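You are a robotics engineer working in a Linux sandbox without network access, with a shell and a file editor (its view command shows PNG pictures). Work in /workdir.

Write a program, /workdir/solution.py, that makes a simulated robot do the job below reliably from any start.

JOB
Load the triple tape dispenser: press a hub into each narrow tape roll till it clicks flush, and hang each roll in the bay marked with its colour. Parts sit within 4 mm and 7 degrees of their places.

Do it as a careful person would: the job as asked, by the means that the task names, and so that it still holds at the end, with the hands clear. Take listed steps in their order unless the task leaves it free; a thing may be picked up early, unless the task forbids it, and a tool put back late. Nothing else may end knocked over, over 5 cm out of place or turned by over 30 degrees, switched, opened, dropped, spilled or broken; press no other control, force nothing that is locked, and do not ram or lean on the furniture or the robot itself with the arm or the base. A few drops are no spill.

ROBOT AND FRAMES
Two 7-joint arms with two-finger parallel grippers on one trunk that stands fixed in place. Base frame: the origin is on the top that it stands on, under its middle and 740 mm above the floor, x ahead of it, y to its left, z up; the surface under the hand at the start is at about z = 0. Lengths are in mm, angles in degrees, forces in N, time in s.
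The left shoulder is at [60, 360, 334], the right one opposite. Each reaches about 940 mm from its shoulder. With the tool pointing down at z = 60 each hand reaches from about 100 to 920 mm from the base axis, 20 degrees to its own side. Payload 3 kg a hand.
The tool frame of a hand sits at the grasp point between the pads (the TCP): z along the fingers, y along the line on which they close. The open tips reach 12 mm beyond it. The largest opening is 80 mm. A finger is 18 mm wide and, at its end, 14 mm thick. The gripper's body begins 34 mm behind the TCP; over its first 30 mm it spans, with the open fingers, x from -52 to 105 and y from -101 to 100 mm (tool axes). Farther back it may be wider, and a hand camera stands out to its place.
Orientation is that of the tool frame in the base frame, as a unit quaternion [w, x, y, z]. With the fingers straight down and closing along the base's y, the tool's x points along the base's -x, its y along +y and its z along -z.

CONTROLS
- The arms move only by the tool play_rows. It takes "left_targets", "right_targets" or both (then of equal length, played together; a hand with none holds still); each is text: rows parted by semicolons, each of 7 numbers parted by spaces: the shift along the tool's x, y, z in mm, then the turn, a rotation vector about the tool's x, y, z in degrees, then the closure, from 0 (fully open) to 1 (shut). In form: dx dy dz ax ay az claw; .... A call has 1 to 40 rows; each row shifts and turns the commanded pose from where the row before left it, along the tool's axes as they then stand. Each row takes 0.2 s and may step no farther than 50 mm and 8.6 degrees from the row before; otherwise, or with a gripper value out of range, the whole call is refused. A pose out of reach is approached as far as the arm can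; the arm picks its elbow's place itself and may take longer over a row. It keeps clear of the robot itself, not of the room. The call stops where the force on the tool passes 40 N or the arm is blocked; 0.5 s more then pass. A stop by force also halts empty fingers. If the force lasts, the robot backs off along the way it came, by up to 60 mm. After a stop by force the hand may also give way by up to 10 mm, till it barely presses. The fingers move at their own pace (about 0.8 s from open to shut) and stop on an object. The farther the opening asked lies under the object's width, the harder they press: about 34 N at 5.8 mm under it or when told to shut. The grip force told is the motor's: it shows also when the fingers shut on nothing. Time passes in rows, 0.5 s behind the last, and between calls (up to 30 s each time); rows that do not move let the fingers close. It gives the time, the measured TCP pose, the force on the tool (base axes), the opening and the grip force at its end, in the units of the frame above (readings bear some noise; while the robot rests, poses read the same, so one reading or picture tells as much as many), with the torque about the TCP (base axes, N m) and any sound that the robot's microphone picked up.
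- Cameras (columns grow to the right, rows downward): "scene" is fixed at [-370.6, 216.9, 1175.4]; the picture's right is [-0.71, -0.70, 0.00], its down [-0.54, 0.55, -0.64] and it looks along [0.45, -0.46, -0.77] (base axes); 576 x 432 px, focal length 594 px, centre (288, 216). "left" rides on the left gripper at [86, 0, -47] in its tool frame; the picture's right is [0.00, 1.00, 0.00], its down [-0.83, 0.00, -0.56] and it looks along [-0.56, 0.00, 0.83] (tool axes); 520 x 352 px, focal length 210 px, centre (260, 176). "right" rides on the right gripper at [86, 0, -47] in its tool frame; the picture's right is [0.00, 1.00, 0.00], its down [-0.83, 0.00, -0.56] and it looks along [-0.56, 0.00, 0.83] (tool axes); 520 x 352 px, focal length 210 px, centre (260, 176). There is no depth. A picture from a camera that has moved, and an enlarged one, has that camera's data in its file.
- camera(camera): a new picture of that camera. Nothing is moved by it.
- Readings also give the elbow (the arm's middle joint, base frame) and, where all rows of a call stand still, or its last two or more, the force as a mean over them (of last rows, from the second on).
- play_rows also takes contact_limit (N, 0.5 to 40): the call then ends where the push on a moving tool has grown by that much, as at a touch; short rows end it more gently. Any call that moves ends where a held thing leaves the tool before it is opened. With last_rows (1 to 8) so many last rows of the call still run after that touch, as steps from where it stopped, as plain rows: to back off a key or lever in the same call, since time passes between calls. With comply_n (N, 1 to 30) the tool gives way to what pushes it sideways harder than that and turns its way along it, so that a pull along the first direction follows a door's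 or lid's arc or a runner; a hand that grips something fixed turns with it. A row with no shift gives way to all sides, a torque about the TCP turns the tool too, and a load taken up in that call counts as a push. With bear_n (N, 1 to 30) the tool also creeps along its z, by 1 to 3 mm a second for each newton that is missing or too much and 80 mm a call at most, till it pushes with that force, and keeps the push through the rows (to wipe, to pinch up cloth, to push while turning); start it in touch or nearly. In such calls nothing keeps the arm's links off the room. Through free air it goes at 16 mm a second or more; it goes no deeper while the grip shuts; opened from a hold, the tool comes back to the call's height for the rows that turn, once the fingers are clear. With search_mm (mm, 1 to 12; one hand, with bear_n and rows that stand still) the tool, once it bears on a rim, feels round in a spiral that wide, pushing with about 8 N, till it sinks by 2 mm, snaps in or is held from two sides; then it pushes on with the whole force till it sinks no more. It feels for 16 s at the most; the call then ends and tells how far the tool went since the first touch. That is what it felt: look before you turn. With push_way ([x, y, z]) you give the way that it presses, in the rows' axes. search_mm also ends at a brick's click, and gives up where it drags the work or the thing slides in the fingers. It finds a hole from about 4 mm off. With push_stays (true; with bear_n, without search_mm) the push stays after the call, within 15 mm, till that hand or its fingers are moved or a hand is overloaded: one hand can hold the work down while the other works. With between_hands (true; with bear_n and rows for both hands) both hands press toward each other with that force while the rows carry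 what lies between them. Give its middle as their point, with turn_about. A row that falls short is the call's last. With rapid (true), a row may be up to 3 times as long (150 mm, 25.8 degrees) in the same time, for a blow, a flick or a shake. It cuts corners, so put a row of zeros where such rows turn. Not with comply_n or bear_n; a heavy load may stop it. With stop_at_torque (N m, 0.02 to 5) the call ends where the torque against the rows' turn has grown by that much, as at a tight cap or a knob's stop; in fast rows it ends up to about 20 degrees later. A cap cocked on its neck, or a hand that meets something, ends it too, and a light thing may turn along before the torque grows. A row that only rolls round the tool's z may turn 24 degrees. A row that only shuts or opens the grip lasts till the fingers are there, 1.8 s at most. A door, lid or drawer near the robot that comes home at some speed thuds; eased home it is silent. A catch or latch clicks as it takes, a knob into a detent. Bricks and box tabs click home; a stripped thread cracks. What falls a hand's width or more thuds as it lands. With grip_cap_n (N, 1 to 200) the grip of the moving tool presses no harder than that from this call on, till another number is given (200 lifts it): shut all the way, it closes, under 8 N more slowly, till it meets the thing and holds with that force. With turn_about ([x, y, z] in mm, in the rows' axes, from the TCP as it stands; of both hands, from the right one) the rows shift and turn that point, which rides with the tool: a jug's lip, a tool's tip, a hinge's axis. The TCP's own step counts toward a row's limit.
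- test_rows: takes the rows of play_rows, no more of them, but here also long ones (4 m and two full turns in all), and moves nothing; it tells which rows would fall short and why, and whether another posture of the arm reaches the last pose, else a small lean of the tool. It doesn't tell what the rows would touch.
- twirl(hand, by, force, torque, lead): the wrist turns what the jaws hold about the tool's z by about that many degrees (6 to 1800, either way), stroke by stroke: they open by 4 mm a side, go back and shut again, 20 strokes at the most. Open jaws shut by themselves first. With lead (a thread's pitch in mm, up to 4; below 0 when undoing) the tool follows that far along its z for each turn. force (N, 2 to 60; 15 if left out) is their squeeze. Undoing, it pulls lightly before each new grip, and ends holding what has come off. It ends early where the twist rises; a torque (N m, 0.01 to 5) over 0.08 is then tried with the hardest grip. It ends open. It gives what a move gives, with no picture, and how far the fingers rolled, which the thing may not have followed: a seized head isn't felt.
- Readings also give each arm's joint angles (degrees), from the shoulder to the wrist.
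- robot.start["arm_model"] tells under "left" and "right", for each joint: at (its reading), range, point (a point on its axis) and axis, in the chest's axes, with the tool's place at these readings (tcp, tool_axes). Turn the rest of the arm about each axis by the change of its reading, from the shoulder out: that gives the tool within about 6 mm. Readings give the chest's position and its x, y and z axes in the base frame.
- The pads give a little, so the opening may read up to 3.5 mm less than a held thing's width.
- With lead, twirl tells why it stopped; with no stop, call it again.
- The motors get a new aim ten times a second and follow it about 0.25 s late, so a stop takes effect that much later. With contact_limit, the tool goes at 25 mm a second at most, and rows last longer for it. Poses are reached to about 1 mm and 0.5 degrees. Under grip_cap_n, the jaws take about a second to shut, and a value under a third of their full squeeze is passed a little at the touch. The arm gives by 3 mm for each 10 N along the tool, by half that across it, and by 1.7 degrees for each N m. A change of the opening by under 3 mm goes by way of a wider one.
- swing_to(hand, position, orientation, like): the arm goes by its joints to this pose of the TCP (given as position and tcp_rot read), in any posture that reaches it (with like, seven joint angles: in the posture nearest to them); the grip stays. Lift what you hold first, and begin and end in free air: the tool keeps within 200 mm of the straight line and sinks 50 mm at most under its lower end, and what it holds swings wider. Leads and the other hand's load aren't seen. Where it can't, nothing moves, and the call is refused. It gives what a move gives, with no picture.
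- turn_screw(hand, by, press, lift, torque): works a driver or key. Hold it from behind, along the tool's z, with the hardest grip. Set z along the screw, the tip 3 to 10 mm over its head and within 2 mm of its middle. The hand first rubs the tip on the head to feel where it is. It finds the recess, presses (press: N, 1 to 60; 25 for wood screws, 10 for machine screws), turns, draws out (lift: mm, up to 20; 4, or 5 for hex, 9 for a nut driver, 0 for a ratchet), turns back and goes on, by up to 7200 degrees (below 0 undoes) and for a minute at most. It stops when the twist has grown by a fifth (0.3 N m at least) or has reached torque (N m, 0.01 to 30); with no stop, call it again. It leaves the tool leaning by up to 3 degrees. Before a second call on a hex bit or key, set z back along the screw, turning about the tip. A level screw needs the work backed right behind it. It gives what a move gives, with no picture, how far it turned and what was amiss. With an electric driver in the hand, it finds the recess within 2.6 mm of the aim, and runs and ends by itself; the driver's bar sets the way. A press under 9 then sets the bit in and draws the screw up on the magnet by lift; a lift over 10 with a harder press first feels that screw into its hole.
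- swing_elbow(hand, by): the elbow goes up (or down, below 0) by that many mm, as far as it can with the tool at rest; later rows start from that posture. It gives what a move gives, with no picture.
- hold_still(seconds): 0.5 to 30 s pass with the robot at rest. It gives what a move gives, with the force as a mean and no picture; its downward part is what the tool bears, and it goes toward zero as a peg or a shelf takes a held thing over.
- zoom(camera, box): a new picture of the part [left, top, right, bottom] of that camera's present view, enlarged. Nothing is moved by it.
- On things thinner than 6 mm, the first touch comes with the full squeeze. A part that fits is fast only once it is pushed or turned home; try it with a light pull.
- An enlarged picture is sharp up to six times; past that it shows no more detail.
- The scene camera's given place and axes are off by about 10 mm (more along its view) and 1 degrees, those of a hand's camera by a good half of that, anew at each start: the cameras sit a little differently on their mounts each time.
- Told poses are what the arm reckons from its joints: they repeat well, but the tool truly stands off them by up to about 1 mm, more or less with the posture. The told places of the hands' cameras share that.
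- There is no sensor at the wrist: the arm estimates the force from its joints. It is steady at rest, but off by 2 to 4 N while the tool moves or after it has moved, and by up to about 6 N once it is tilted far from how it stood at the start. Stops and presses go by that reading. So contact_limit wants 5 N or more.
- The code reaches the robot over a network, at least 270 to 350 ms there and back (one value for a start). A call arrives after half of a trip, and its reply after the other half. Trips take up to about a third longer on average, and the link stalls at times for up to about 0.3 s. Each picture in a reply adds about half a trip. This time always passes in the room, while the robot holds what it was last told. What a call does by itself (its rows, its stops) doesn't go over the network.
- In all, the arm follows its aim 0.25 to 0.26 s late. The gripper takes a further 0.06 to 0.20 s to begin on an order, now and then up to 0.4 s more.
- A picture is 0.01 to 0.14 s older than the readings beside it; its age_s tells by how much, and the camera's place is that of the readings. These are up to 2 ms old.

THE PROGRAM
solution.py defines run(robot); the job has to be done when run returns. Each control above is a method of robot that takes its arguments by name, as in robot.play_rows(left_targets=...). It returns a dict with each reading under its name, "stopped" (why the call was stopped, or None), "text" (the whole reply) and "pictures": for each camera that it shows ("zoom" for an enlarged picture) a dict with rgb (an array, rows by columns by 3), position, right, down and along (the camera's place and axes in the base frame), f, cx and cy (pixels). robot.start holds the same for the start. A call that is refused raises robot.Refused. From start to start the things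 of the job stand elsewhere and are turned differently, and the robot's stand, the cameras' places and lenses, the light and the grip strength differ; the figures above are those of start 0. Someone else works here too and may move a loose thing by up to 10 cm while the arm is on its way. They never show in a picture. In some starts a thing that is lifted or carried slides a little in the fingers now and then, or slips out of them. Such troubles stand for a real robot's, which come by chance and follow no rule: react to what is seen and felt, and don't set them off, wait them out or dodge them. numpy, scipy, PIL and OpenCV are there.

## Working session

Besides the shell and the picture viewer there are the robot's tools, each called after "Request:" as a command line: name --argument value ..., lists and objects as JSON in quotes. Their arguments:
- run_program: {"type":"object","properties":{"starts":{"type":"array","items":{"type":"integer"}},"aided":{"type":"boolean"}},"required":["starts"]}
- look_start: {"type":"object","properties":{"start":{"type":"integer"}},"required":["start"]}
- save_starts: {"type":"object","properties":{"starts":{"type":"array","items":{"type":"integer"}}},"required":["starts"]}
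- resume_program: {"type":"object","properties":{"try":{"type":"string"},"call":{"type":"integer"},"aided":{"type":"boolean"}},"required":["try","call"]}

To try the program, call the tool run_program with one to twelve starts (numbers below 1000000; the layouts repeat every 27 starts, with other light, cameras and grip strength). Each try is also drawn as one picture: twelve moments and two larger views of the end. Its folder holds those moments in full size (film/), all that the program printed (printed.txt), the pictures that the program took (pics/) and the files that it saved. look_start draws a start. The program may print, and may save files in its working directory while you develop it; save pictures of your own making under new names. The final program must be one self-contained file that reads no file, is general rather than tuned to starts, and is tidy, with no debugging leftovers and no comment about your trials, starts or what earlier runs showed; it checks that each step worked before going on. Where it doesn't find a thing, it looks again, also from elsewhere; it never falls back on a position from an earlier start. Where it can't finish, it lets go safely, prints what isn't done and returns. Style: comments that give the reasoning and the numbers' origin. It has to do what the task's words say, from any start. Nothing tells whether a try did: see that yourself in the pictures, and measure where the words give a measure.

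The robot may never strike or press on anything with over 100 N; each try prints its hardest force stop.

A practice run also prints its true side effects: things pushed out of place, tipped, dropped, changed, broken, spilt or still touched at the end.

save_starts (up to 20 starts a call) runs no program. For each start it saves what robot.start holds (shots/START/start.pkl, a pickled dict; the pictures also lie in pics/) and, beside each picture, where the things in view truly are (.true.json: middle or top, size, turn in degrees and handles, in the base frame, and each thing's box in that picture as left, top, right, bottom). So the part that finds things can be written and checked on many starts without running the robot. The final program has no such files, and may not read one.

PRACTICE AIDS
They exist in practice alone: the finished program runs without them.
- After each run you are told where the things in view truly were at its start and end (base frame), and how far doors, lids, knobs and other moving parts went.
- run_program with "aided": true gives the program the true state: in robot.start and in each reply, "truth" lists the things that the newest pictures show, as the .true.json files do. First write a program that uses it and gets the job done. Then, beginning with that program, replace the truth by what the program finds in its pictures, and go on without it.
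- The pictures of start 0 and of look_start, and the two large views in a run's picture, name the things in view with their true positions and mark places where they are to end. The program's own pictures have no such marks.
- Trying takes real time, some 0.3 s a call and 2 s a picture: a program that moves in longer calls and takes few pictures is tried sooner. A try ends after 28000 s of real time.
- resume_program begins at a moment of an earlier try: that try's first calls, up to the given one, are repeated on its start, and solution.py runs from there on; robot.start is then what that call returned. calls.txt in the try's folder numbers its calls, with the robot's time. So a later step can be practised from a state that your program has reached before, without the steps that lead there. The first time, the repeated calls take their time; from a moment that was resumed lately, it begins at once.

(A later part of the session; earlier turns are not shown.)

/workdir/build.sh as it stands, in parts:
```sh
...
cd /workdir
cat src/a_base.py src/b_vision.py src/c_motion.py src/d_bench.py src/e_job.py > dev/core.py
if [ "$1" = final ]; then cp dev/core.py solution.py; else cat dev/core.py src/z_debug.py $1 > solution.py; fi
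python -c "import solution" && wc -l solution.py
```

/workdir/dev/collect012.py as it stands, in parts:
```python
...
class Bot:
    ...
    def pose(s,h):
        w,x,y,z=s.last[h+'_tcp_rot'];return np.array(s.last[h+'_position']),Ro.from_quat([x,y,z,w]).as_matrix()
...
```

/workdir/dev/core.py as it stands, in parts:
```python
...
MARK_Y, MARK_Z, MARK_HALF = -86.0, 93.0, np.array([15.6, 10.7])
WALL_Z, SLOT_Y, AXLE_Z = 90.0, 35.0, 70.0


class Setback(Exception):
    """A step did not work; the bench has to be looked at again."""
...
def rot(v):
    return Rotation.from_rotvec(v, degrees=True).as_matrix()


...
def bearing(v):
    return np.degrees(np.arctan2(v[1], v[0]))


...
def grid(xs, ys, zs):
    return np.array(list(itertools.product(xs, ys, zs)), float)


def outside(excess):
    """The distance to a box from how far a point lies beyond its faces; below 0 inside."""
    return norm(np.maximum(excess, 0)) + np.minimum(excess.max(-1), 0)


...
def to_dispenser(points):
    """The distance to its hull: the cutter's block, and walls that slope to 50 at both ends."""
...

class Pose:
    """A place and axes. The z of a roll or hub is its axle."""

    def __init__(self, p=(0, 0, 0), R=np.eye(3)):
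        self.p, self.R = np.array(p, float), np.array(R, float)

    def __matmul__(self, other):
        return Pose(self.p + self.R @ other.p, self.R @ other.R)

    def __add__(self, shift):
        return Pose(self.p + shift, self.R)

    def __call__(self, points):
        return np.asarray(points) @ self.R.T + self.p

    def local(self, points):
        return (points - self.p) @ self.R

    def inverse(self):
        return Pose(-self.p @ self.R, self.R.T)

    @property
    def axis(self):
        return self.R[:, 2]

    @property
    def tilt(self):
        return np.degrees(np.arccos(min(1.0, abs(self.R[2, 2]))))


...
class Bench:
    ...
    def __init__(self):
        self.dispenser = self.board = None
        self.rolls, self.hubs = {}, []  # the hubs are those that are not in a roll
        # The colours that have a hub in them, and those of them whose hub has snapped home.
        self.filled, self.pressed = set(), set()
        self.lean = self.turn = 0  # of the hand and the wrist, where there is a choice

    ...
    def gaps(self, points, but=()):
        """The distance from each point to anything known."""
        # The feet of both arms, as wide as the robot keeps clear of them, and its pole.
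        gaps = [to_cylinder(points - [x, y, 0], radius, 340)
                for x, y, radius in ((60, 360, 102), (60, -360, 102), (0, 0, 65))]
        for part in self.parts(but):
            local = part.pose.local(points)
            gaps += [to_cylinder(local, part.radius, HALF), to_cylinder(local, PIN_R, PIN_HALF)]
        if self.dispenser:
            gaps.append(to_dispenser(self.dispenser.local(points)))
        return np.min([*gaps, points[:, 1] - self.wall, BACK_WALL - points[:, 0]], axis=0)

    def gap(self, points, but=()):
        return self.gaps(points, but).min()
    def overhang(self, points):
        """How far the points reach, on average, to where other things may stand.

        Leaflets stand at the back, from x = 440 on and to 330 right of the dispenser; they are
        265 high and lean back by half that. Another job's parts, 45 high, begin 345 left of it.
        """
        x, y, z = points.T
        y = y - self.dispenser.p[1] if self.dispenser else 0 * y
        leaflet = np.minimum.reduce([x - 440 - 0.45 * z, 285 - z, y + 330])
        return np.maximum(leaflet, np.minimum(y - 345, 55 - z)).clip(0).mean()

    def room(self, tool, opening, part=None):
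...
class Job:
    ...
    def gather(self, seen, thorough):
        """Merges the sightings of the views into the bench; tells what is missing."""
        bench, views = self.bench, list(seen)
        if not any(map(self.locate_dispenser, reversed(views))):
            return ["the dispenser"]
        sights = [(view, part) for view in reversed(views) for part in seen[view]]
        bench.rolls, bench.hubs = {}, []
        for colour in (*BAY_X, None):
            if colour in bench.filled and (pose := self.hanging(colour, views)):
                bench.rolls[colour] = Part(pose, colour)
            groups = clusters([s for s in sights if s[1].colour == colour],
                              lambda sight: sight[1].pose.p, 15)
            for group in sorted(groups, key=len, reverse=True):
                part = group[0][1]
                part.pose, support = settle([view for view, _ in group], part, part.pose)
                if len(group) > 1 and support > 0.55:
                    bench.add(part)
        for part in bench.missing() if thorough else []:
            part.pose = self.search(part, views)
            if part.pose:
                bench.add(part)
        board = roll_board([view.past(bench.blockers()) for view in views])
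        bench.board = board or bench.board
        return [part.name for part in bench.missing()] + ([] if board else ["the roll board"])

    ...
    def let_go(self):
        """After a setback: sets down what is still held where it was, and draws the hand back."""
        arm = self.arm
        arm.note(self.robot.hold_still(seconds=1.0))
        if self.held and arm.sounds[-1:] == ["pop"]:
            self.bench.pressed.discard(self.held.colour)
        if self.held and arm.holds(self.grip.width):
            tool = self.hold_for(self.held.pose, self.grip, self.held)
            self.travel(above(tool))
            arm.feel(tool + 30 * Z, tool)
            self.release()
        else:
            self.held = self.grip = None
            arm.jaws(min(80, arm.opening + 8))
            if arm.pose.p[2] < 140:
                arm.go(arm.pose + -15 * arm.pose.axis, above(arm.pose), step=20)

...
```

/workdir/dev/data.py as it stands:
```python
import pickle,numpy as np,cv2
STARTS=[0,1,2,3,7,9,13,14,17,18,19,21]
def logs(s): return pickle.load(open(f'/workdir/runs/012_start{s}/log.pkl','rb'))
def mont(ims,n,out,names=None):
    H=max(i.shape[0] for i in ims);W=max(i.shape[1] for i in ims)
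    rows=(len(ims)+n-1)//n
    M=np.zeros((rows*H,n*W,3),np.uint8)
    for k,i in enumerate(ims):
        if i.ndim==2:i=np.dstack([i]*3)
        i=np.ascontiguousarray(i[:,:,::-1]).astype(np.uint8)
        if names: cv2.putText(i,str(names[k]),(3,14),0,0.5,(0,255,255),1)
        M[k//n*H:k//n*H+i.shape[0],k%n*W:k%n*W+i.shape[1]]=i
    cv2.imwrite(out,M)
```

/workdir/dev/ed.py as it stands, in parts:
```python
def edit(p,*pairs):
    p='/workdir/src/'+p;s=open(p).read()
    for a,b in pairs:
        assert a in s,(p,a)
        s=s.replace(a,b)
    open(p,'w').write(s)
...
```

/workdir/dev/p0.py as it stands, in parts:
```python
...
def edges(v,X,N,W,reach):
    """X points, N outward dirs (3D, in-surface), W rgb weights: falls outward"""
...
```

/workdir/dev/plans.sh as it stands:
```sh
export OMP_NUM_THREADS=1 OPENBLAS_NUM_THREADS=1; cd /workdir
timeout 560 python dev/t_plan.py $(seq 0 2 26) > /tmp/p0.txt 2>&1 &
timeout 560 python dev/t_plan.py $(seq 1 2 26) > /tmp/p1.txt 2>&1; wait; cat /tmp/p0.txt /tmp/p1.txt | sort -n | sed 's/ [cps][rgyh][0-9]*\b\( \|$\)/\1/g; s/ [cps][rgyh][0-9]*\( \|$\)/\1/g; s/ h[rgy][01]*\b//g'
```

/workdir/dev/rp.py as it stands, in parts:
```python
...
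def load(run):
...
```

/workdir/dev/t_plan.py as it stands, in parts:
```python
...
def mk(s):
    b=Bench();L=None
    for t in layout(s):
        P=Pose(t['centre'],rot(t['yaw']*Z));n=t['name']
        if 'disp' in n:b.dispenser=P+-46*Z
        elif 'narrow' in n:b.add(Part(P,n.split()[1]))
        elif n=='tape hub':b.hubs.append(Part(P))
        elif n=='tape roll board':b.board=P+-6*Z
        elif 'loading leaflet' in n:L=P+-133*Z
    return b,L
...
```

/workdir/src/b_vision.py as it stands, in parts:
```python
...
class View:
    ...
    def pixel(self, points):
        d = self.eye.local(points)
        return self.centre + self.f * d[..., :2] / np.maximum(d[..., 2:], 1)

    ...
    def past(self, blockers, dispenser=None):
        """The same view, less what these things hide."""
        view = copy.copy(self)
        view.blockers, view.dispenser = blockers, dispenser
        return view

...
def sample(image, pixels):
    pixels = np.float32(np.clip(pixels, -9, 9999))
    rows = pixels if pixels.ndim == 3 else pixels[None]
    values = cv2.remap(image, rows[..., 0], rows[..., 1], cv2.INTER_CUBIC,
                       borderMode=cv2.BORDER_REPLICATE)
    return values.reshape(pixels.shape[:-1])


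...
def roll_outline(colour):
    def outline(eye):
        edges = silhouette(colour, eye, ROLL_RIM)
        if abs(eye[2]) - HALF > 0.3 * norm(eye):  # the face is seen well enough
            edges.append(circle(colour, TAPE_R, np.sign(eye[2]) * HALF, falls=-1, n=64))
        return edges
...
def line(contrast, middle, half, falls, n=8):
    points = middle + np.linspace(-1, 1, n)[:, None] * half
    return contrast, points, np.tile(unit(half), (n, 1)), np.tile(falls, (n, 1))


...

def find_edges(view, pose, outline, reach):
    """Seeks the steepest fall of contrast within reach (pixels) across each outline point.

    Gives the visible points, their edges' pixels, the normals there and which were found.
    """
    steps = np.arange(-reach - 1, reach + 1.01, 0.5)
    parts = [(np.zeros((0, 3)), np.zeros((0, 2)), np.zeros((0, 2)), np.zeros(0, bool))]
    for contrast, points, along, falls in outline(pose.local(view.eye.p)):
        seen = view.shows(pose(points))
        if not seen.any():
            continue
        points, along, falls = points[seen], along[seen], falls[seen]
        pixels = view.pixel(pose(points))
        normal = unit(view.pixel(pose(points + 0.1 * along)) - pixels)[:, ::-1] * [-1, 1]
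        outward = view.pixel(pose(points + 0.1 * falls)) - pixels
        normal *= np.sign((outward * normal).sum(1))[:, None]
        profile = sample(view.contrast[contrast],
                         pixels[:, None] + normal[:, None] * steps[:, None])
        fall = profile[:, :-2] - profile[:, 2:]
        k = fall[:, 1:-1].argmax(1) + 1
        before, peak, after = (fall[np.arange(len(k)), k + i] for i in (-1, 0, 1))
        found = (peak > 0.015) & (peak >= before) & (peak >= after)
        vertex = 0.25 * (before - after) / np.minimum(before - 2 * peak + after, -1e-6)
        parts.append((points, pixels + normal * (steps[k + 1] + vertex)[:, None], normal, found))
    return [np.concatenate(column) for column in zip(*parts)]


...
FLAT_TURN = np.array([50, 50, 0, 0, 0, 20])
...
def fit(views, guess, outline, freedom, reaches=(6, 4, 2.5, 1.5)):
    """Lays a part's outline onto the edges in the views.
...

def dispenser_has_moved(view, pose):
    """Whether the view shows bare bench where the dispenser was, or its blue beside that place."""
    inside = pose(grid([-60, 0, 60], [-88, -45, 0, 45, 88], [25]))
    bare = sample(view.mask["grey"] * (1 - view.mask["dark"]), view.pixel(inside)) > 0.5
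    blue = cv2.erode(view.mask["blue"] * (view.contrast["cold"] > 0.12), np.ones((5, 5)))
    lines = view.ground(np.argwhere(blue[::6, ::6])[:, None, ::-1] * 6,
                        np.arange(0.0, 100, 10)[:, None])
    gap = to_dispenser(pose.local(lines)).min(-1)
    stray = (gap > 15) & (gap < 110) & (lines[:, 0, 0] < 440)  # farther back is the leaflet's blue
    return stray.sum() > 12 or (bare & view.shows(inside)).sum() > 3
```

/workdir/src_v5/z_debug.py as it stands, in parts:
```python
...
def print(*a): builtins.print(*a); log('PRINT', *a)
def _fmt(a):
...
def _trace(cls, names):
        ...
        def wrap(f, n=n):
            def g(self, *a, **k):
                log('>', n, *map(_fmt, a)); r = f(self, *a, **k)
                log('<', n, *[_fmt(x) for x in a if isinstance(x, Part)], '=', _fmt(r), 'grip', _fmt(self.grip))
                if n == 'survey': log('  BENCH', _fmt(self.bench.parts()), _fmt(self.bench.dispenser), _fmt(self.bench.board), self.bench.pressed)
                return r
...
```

View /tmp/a.png

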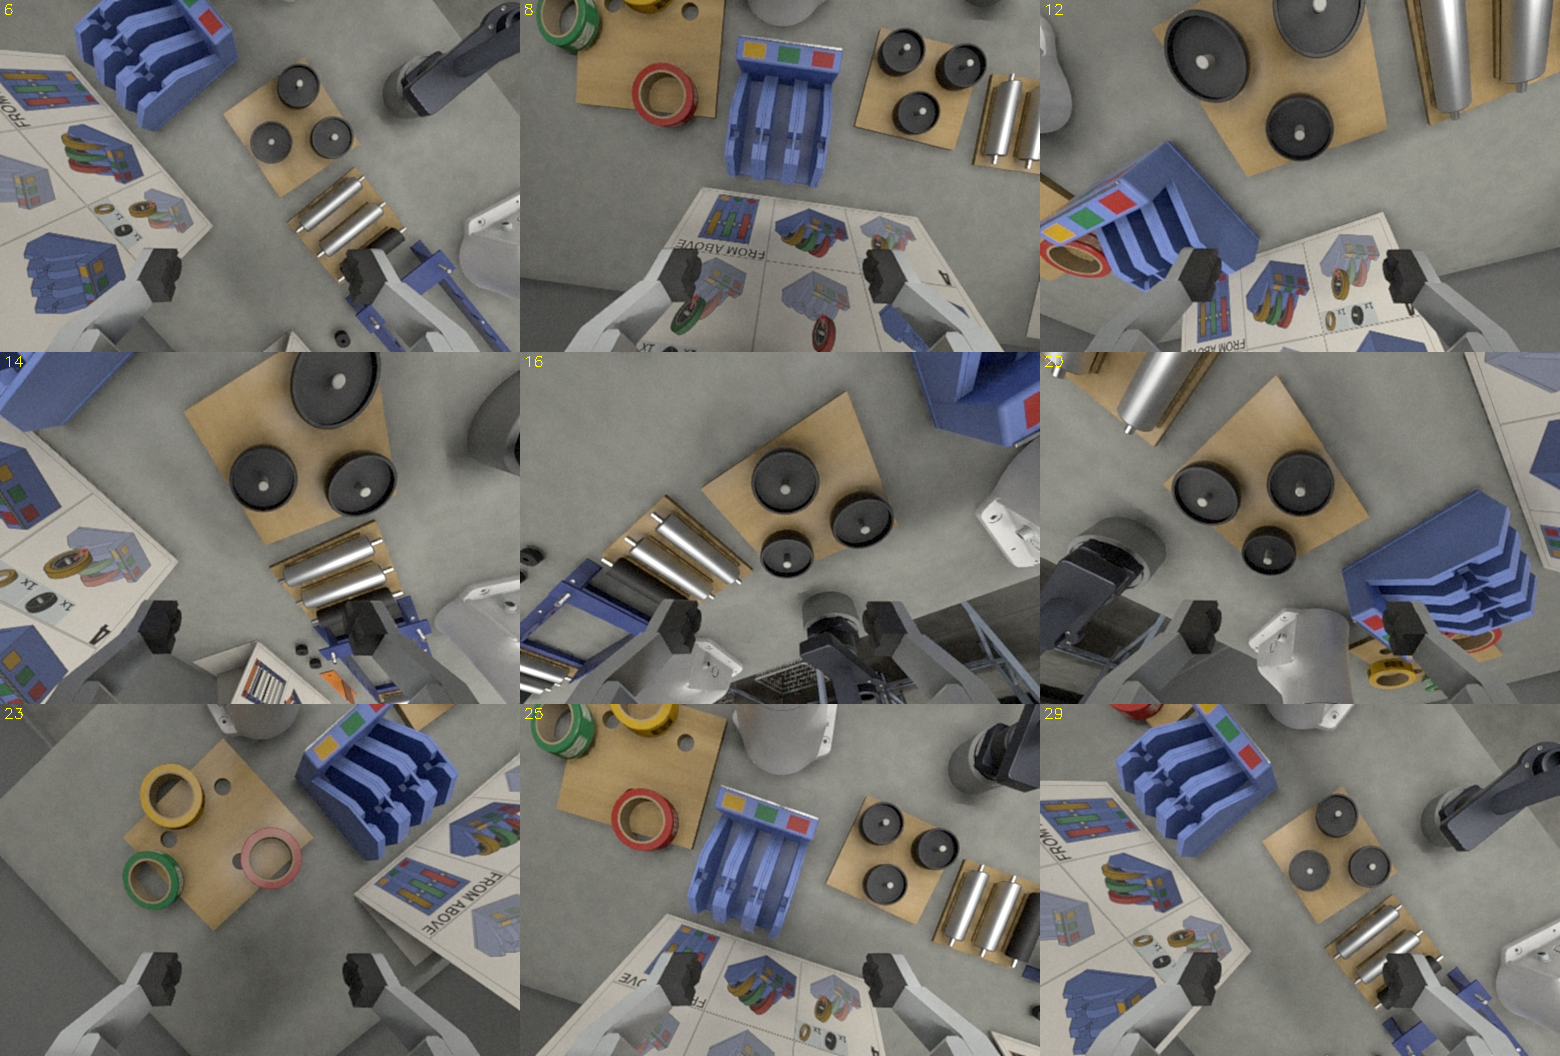

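```bash
cd /workdir && export OMP_NUM_THREADS=1 && cat > dev/t_leaf.py <<'E'
import sys,glob,time;sys.path.insert(0,'/workdir/dev')
from rp import *
from multiprocessing import Pool
UP_SHEET = rot(27 * Y) @ Z
def leaflet_in(views, dispenser):
    y, up, _ = grid(range(-205, 210, 10), range(5, 140, 10), [0]).T
    points = y[:, None] * Y + up[:, None] * UP_SHEET
    inside = (abs(y) < 55) & (abs(up - 70) < 40) | (abs(y + 136) < 39) & (abs(up - 67) < 54)
    weights = np.where(inside, 1.0, -1.0 * (abs(y - 135) > 50))
    masks = []
    for view in views:
        hull = view.pixel(dispenser(grid([-85, 85], [-110, 110], [0, 100])))
        mask = cv2.fillConvexPoly(view.mask["blue"].copy(), cv2.convexHull(np.int32(hull)), 0)
        masks.append(np.pad(mask[1:-1, 1:-1], 1))
    def score(pose):
        return sum(sample(mask, view.pixel(pose(points))) @ weights for view, mask in zip(views, masks))
    best = max((Pose([x, dispenser.p[1] + y, 0]) for x in range(420, 560, 15) for y in range(-210, 211, 15)), key=score)
    for step in (6,3):
      best = max((best @ Pose([x, y, 0], rot(turn / 2 * Z)) for x, y, turn in step*grid(*[range(-2, 3)] * 3)), key=score)
    return best, score(best)/inside.sum()
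def one(run):
    try:R,view=load(run)
    except Exception as e:return ''
    I=[i for i,(n,k,r) in enumerate(R) if n=='camera'][:8];V=[view(i) for i in I]
    if not V or V[0].truth is None:return ''
    T={t['name']:t for v in V[::-1] for t in v.truth}
    if 'tape loading leaflet' not in T:return run+' none\n'
    d=T['triple tape dispenser'];D=Pose(d['centre'],rot(d['yaw']*Z))+-46*Z
    t=T['tape loading leaflet'];L=Pose(t['centre'],rot((t['yaw']+90)*Z))@Pose([-96,0,-133])
    t0=time.time();p,s=leaflet_in(V,D)
    return f"{run} {L.p-[0,D.p[1],0]} {t['yaw']+90} err {L.local(p.p)} {bearing(p.R[:,0])-t['yaw']-90:.1f} s{s:.2f} {time.time()-t0:.1f}s\n"
runs=[d.split('/')[-1] for p in ('021','022','025','028') for d in sorted(glob.glob(f'/workdir/runs/{p}_*'))]
print(''.join(Pool(2).map(one,runs)))
E
python dev/t_leaf.py
```

```text
021_start1 [495.4  74.6  -0. ] 5.0 err [-3.  4.  0.] 4.0 s1.76 0.2s
021_start29 [518.  11.   0.] 0.0 err [-2. -5.  0.] 1.5 s1.83 0.3s
021_start30 [467.  77.   0.] 0.0 err [-2. -2.  0.] 1.5 s2.50 0.3s
021_start31 [486.  27.   0.] 0.0 err [ 0. -3.  0.] 1.5 s1.94 0.2s
021_start32 [502.1 -61.4   0. ] 2.0 err [-1.2 -4.3  0. ] 2.5 s2.01 0.3s
021_start33 [495.4  18.6  -0. ] 5.0 err [-3.3 -6.7  0. ] 2.5 s1.84 0.2s
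021_start35 [ 517.  -111.7    0. ] 1.0 err [-0.8 -1.7  0. ] 2.0 s2.49 0.2s
021_start36 [449.  75.   0.] 0.0 err [-1.8 -2.8  0. ] 1.5 s2.07 0.2s
021_start37 [522.   -0.7   0. ] 1.0 err [-0.2  6.8  0. ] -1.0 s2.02 0.2s
021_start38 [461.2  59.7   0. ] -4.0 err [-1.9 -2.7  0. ] 1.0 s2.09 0.2s
021_start39 [495.  26.   0.] 0.0 err [-5.8  0.7  0. ] 6.0 s2.60 0.2s
021_start40 [503.1  19.    0. ] -3.0 err [ -4.6 -10.3  -0. ] 4.5 s1.89 0.2s
022_start41 [518. -14.   0.] 0.0 err [-2. -1.  0.] 0.0 s2.07 0.3s
022_start42 [491.   1.   0.] 0.0 err [-1.8 -4.   0. ] 1.5 s1.47 0.2s
022_start44 [516.   39.3   0. ] 1.0 err [-0.  -0.3  0. ] 0.5 s2.14 0.2s
022_start45 [519.  -6.   0.] 0.0 err [-6.  -6.2  0. ] 3.0 s2.04 0.2s
022_start46 [513.2  22.7   0. ] -4.0 err [-0.1 -1.7  0. ] 1.0 s2.74 0.2s
022_start47 [497.1  28.4   0. ] -2.0 err [-5.1 -4.4  0. ] 2.0 s1.77 0.2s
022_start50 [450.4  80.6  -0. ] 5.0 err [-3.7  3.4  0. ] 4.0 s2.48 0.2s
022_start62 [ 517.  -111.7    0. ] 1.0 err [-0.8 -1.7  0. ] 2.0 s2.48 0.3s
025_start54 [518.  -1.   0.] 0.0 err [-2. -2.  0.] 0.0 s1.77 0.2s
025_start55 [495.4  74.6  -0. ] 5.0 err [-6.   0.9  0. ] 2.5 s2.03 0.4s
025_start58 [486.  27.   0.] 0.0 err [ 0. -6.  0.] 1.5 s1.89 0.2s
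025_start61 [519.  -44.3   0. ] -1.0 err [-2.9  2.6  0. ] 4.0 s1.77 0.2s
025_start63 [449.  75.   0.] 0.0 err [-4.7 -2.4  0. ] 3.0 s2.08 0.2s
025_start65 [461.2  59.7   0. ] -4.0 err [ 0.8 -2.6  0. ] 1.0 s2.18 0.2s
025_start66 [495.  26.   0.] 0.0 err [-11.8 -11.3   0. ] 6.0 s2.56 0.3s
025_start70 [457.2  75.3   0. ] 4.0 err [-4.3  3.   0. ] 3.5 s2.19 0.2s
025_start76 [518.   0.   0.] 0.0 err [-2. -3.  0.] 1.5 s1.62 0.2s
025_start78 [447.2  50.3   0. ] 4.0 err [-0.3 -5.   0. ] 2.0 s2.11 0.2s
028_start100 [513.2  22.7   0. ] -4.0 err [-0.1 -1.9  0. ] 1.0 s2.63 0.2s
028_start105 [447.2  50.3   0. ] 4.0 err [-0.3 -5.   0. ] 2.0 s2.06 0.2s
028_start106 [519.   -6.3   0. ] -1.0 err [ 0.  -2.7  0. ] -0.5 s1.90 0.2s
028_start237 [460. -57.   0.] 0.0 err [-1. -3.  0.] 1.5 s1.89 0.2s
028_start81 [518.  -1.   0.] 0.0 err [-5.  1.  0.] 1.5 s2.02 0.2s
028_start83 [518.  11.   0.] 0.0 err [-2. -2.  0.] 0.0 s1.70 0.2s
028_start85 [486.  27.   0.] 0.0 err [-3. -3.  0.] 1.5 s1.87 0.2s
028_start88 [519.  -44.3   0. ] -1.0 err [-3.1  5.3  0. ] 2.5 s1.75 0.2s
028_start90 [449.  75.   0.] 0.0 err [ 1. -3.  0.] 1.5 s2.22 0.2s
028_start93 [495.  26.   0.] 0.0 err [ 0. -2.  0.] 1.5 s2.62 0.2s
028_start95 [518. -14.   0.] 0.0 err [-5.  2.  0.] 1.5 s1.86 0.2s
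028_start97 [457.2  75.3   0. ] 4.0 err [-1.1 -2.9  0. ] 0.5 s2.36 0.2s
```

```bash
cd /workdir && export OMP_NUM_THREADS=1 && python - <<'E'
s=open('dev/t_leaf.py').read()
a=s.index("    for step in (6,3)");b=s.index("def one")
s=s[:a]+'''    def outline(eye):
        return [line("light", 0 * X, 200 * Y, -UP_SHEET, 40)] + [line("light", 100 * UP_SHEET + 210 * side * Y, 90 * UP_SHEET, side * Y, 20) for side in (1, -1)]
    return fit([v.past([],dispenser) for v in views], best, outline, FLAT_TURN, (12, 8, 4, 2))
'''+s[b:]
open('dev/t_leaf.py','w').write(s)
E
python dev/t_leaf.py
```

```text
021_start1 [495.4  74.6  -0. ] 5.0 err [2.  0.9 0. ] -0.2 s0.72 0.2s
021_start29 [518.  11.   0.] 0.0 err [1.2 0.4 0. ] 0.2 s0.77 0.2s
021_start30 [467.  77.   0.] 0.0 err [1.  0.2 0. ] 0.4 s0.68 0.2s
021_start31 [486.  27.   0.] 0.0 err [1.7 1.  0. ] 0.2 s0.79 0.2s
021_start32 [502.1 -61.4   0. ] 2.0 err [ 2.8 -0.3  0. ] 0.5 s0.74 0.2s
021_start33 [495.4  18.6  -0. ] 5.0 err [2.3 0.5 0. ] 0.3 s0.74 0.2s
021_start35 [ 517.  -111.7    0. ] 1.0 err [ 2.6 -0.5  0. ] 0.1 s0.76 0.2s
021_start36 [449.  75.   0.] 0.0 err [1.5 0.8 0. ] -0.0 s0.78 0.2s
021_start37 [522.   -0.7   0. ] 1.0 err [2.7 0.5 0. ] -0.4 s0.78 0.2s
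021_start38 [461.2  59.7   0. ] -4.0 err [ 1.9 -0.3  0. ] 0.1 s0.77 0.2s
021_start39 [495.  26.   0.] 0.0 err [1.8 0.1 0. ] 0.1 s0.74 0.2s
021_start40 [503.1  19.    0. ] -3.0 err [ 2.9 -0.4 -0. ] 0.2 s0.64 0.2s
022_start41 [518. -14.   0.] 0.0 err [ 0.8 -0.6  0. ] 0.1 s0.75 0.2s
022_start42 [491.   1.   0.] 0.0 err [ 2.  -0.1  0. ] -0.1 s0.74 0.2s
022_start44 [516.   39.3   0. ] 1.0 err [2.1 0.7 0. ] 0.0 s0.79 0.2s
022_start45 [519.  -6.   0.] 0.0 err [1.6 1.1 0. ] 0.3 s0.70 0.2s
022_start46 [513.2  22.7   0. ] -4.0 err [ 4.  -0.4  0. ] 0.4 s0.67 0.2s
022_start47 [497.1  28.4   0. ] -2.0 err [-0.6  1.5  0. ] -0.3 s0.70 0.2s
022_start50 [450.4  80.6  -0. ] 5.0 err [1.7 0.2 0. ] -0.2 s0.73 0.2s
022_start62 [ 517.  -111.7    0. ] 1.0 err [3.1 0.7 0. ] 0.1 s0.76 0.2s
025_start54 [518.  -1.   0.] 0.0 err [2.8 0.9 0. ] 0.1 s0.77 0.2s
025_start55 [495.4  74.6  -0. ] 5.0 err [ 1.5 -0.1  0. ] -0.1 s0.65 0.2s
025_start58 [486.  27.   0.] 0.0 err [ 2.2 -0.   0. ] 0.0 s0.74 0.2s
025_start61 [519.  -44.3   0. ] -1.0 err [2.9 1.  0. ] -0.2 s0.80 0.2s
025_start63 [449.  75.   0.] 0.0 err [ 1.2 -0.7  0. ] -0.1 s0.70 0.2s
025_start65 [461.2  59.7   0. ] -4.0 err [3.2 0.3 0. ] 0.2 s0.64 0.2s
025_start66 [495.  26.   0.] 0.0 err [0.7 0.2 0. ] 0.2 s0.74 0.2s
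025_start70 [457.2  75.3   0. ] 4.0 err [2.1 0.2 0. ] -0.1 s0.73 0.3s
025_start76 [518.   0.   0.] 0.0 err [2.2 0.6 0. ] 0.1 s0.80 0.2s
025_start78 [447.2  50.3   0. ] 4.0 err [2.6 0.2 0. ] 0.1 s0.74 0.2s
028_start100 [513.2  22.7   0. ] -4.0 err [4.1 0.3 0. ] 0.2 s0.71 0.2s
028_start105 [447.2  50.3   0. ] 4.0 err [2.6 0.4 0. ] 0.2 s0.70 0.2s
028_start106 [519.   -6.3   0. ] -1.0 err [ 2.7 -0.2  0. ] -0.4 s0.73 0.2s
028_start237 [460. -57.   0.] 0.0 err [1.8 0.7 0. ] -0.2 s0.73 0.2s
028_start81 [518.  -1.   0.] 0.0 err [1.9 0.1 0. ] -0.0 s0.76 0.2s
028_start83 [518.  11.   0.] 0.0 err [ 1.7 -0.3  0. ] 0.0 s0.76 0.2s
028_start85 [486.  27.   0.] 0.0 err [1.6 0.4 0. ] 0.1 s0.78 0.2s
028_start88 [519.  -44.3   0. ] -1.0 err [1.5 0.6 0. ] -0.3 s0.78 0.2s
028_start90 [449.  75.   0.] 0.0 err [ 2.4 -0.3  0. ] 0.0 s0.64 0.2s
028_start93 [495.  26.   0.] 0.0 err [ 2.  -0.3  0. ] 0.3 s0.74 0.2s
028_start95 [518. -14.   0.] 0.0 err [-0.1 -0.5  0. ] 0.1 s0.80 0.2s
028_start97 [457.2  75.3   0. ] 4.0 err [1.1 0.1 0. ] 0.0 s0.73 0.2s
```

```bash
cd /workdir && export OMP_NUM_THREADS=1 && for r in 90 93 105; do grep TRUE runs/028_start$r/log.txt | grep roll | tail -4; done; python - <<'E'
import sys;sys.path.insert(0,'dev')
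from rp import *
ims=[];N=[]
for run in ('028_start90','028_start93','028_start105'):
    R,view=load(run)
    I=[i for i,(n,k,r) in enumerate(R) if n=='camera' and r['pictures']['right']['position'][0]>480]
    print(run,[(i,np.round(R[i][2]['pictures']['right']['position']).tolist()) for i in I])
    for i in I[:3]:ims.append(np.clip((view(i).raw/255)**.75*290,0,255));N.append(i)
mont(ims,3,'/tmp/a.png',N)
E
```

```text
      TRUE narrow green tape roll [344.0, -330.0, 70.0] 1.0 90
      TRUE narrow yellow tape roll [277.0, -631.0, 111.0] -172.0 90
      TRUE narrow yellow tape roll [270.0, -616.0, 66.0] -156.0 90
      TRUE narrow yellow tape roll [627.0, -528.0, 54.0] 4.0 90
      TRUE narrow green tape roll [686.0, -322.0, 54.0] 11.0 90
      TRUE narrow yellow tape roll [317.0, -327.0, 112.0] -137.0 90
      TRUE narrow yellow tape roll [310.0, -318.0, 66.0] -135.0 90
      TRUE narrow yellow tape roll [377.0, -250.0, 66.0] -135.0 90
      TRUE narrow red tape roll [633.0, -532.0, 54.0] -161.0 90
      TRUE narrow green tape roll [256.0, -716.0, 111.0] 45.0 90
      TRUE narrow green tape roll [246.0, -710.0, 66.0] 45.0 90
      TRUE narrow green tape roll [265.0, -691.0, 66.0] 44.0 90
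028_start90 [(443, [496.0, -537.0, 165.0])]
028_start93 [(147, [516.0, -440.0, 242.0]), (149, [555.0, -497.0, 185.0]), (222, [561.0, -349.0, 164.0]), (315, [560.0, -351.0, 164.0]), (381, [561.0, -351.0, 163.0]), (447, [561.0, -352.0, 165.0])]
028_start105 [(250, [503.0, -556.0, 280.0]), (257, [511.0, -572.0, 164.0]), (281, [511.0, -573.0, 165.0]), (304, [511.0, -575.0, 164.0]), (331, [512.0, -574.0, 165.0])]
```

View /tmp/a.png

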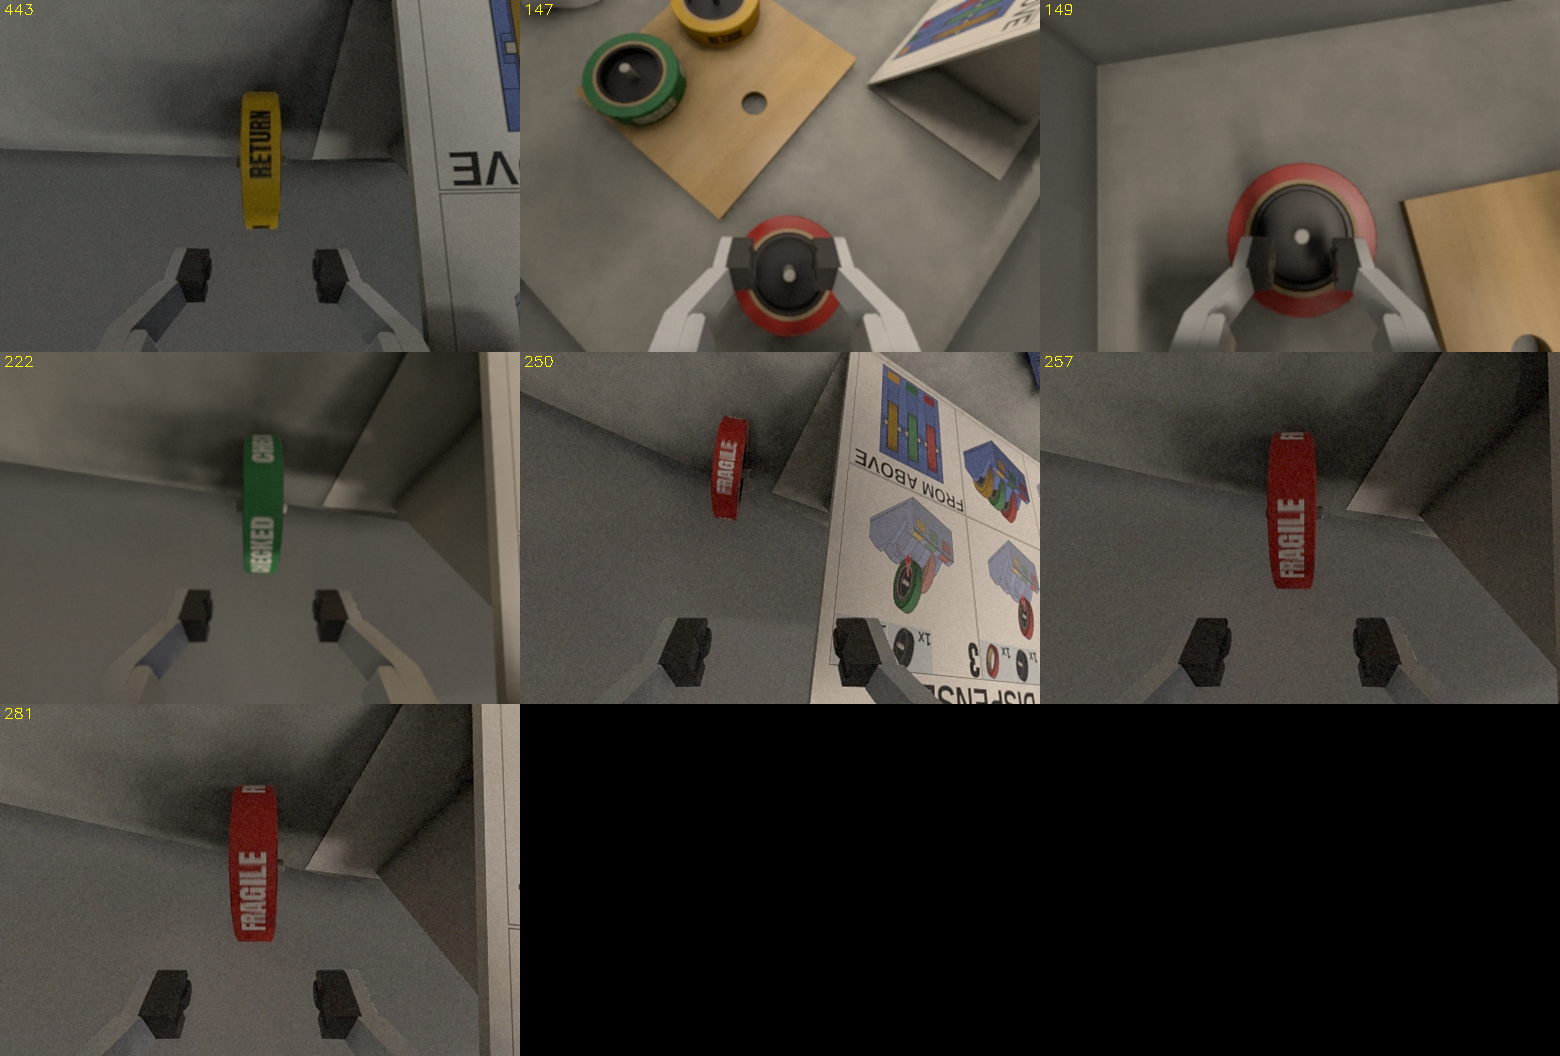

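```bash
cd /workdir && export OMP_NUM_THREADS=1 && python - <<'E'
import sys;sys.path.insert(0,'dev')
from ed import *
edit('a_base.py',
("""WALL_Z, SLOT_Y, AXLE_Z = 90.0, 35.0, 70.0
""","""WALL_Z, SLOT_Y, AXLE_Z = 90.0, 35.0, 70.0
# The leaflet is a sheet of A4 that leans back; its frame lies at the middle of its lower edge.
SHEET_HALF, UP_SHEET = 210.0, np.array([0.454, 0.0, 0.891])
"""),
("""class Pose:
""","""def to_leaflet(points):
    \"\"\"The distance to the sheet and its stand, 265 high and 193 deep, with 5 to spare.\"\"\"
    x, y, z = points.T
    ahead = points @ np.cross(UP_SHEET, Y)
    return outside(np.c_[ahead, abs(y) - SHEET_HALF, x - 193, z - 265]) - 5


class Pose:
"""))
edit('b_vision.py',
("""def find_edges(""","""def sheet_outline(eye):
    sides = [line("light", side * SHEET_HALF * Y + 100 * UP_SHEET, 90 * UP_SHEET, side * Y, 20)
             for side in (1, -1)]
    return [line("light", 0 * Z, 200 * Y, -UP_SHEET, 40), *sides]


def find_edges("""),
("""def dispenser_has_moved(""","""def leaflet_behind(views, dispenser):
    \"\"\"The leaflet's pose: roughly from the two blue pictures in its lower row, then its edges.\"\"\"
    y, up, _ = grid(range(-205, 85, 10), range(5, 140, 10), [0]).T
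    points = y[:, None] * Y + up[:, None] * UP_SHEET
    pictures = (abs(y) < 55) & (abs(up - 70) < 40) | (abs(y + 136) < 39) & (abs(up - 67) < 54)
    corners = dispenser(grid([-85, 85], [-110, 110], [0, 100]))
    masks = [cv2.fillConvexPoly(np.pad(view.mask["blue"][1:-1, 1:-1], 1),
                                cv2.convexHull(np.int32(view.pixel(corners))), 0) for view in views]

    def score(pose):
        return sum(sample(mask, view.pixel(pose(points))) @ (pictures - 0.5)
                   for view, mask in zip(views, masks))

    places = grid(range(420, 560, 15), dispenser.p[1] + np.arange(-210, 211, 15), [0])
    pose, support = fit([view.past([], dispenser) for view in views],
                        max(map(Pose, places), key=score), sheet_outline, FLAT_TURN, (12, 8, 4, 2))
    return pose if support > 0.5 else None


def dispenser_has_moved("""))
edit('d_bench.py',
("self.dispenser = self.board = None","self.dispenser = self.board = self.leaflet = None"),
("""            gaps.append(to_dispenser(self.dispenser.local(points)))
""","""            gaps.append(to_dispenser(self.dispenser.local(points)))
        if self.leaflet:
            gaps.append(to_leaflet(self.leaflet.local(points)))
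"""),
("""        Leaflets stand at the back, from x = 440 on and to 330 right of the dispenser; they are
        265 high and lean back by half that. Another job's parts, 45 high, begin 345 left of it.
        \"\"\"
        x, y, z = points.T
        y = y - self.dispenser.p[1] if self.dispenser else 0 * y
        leaflet = np.minimum.reduce([x - 440 - 0.45 * z, 285 - z, y + 330])
        return np.maximum(leaflet, np.minimum(y - 345, 55 - z)).clip(0).mean()
""","""        Leaflets stand at the back from x = 440 on. This job's is the rightmost, and ends at most
        330 right of the dispenser. Another job's parts, 45 high, begin 345 left of that.
        \"\"\"
        x, y, z = points.T
        middle = self.dispenser.p[1] if self.dispenser else y
        end = self.leaflet.p[1] - SHEET_HALF - 10 if self.leaflet else middle - 330
        leaflets = np.minimum.reduce([x - 440 - 0.45 * z, 285 - z, y - end])
        return np.maximum(leaflets, np.minimum(y - middle - 345, 55 - z)).clip(0).mean()
"""))
edit('e_job.py',
("""            return ["the dispenser"]
""","""            return ["the dispenser"]
        bench.leaflet = leaflet_behind(views, bench.dispenser) or bench.leaflet
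"""),
("""            if arm.pose.p[2] < 140:
""","""            if arm.pose.p[2] < 260:
"""))
edit('z_debug.py',("_fmt(self.bench.board), self.bench.pressed","_fmt(self.bench.board), _fmt(self.bench.leaflet), self.bench.pressed"))
s=open('dev/t_plan.py').read()
s=s.replace("elif 'loading leaflet' in n:L=P+-133*Z","elif 'loading leaflet' in n:L=P+-133*Z;b.leaflet=Pose(t['centre'],rot((t['yaw']+90)*Z))@Pose([-94,0,-133])")
open('dev/t_plan.py','w').write(s)
E
./build.sh; python -c "
import sys;sys.path.insert(0,'dev')
from core import *
print(to_leaflet(np.array([[-20,0,0],[0,0,100.],[100,230,50],[100,0,50],[150,0,300]])))"; bash dev/plans.sh
```

```text
1793 solution.py
[ 12.82        40.4         15.         -71.4         30.09276991]
0 24s sw10 dev7 gap20@3w elbow99 lim3 ph30
1 24s sw14 dev7 gap22@0w elbow99 lim0 ph0
2 23s sw7 dev6 gap15@1w elbow38 lim0 ph20
3 23s sw7 dev4 gap8@11w elbow31 lim0 ph0
4 24s sw11 dev6 gap18@9w elbow99 lim0 ph0
5 23s sw10 dev6 gap19@4w elbow20 lim0 ph30
6 21s sw8 dev6 gap11@3 elbow19 lim0 ph30
7 23s sw8 dev6 gap16@11w elbow99 lim0 ph0
8 25s sw6 dev6 gap17@7w elbow18 lim4 ph0 sr45(39,37)
9 24s sw16 dev7 gap16@8w elbow99 lim0 ph10
10 24s sw8 dev7 gap17@9w elbow99 lim1 ph0
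11 22s sw7 dev6 gap22@2w elbow99 lim1 ph0
12 21s sw11 dev8 gap23@1w elbow99 lim0 ph20
13 26s sw14 dev7 gap18@5w elbow65 lim1 ph0 Ah33
14 24s sw8 dev6 gap18@10 elbow99 lim2 ph0
15 23s sw11 dev7 gap14@8w elbow99 lim0 ph10
16 21s sw12 dev6 gap20@8w elbow99 lim0 ph0
17 22s sw10 dev7 gap16@9w elbow99 lim2 ph0
18 25s sw5 dev6 gap14@5w elbow35 lim0 ph0
19 10s sw0 dev0 gap22@1w elbow41 lim0 ph20 the elbow would touch the wall
20 22s sw10 dev6 gap22@1w elbow16 lim0 ph30
21 23s sw13 dev5 gap19@3 elbow99 lim0 ph20
22 22s sw15 dev6 gap20@7w elbow99 lim3 ph10
23 21s sw10 dev7 gap21@11w elbow99 lim10 ph0
24 19s sw8 dev6 gap22@10w elbow99 lim6 ph0
25 22s sw7 dev6 gap16@3w elbow26 lim0 ph30
26 21s sw6 dev5 gap12@11w elbow27 lim6 ph0
```

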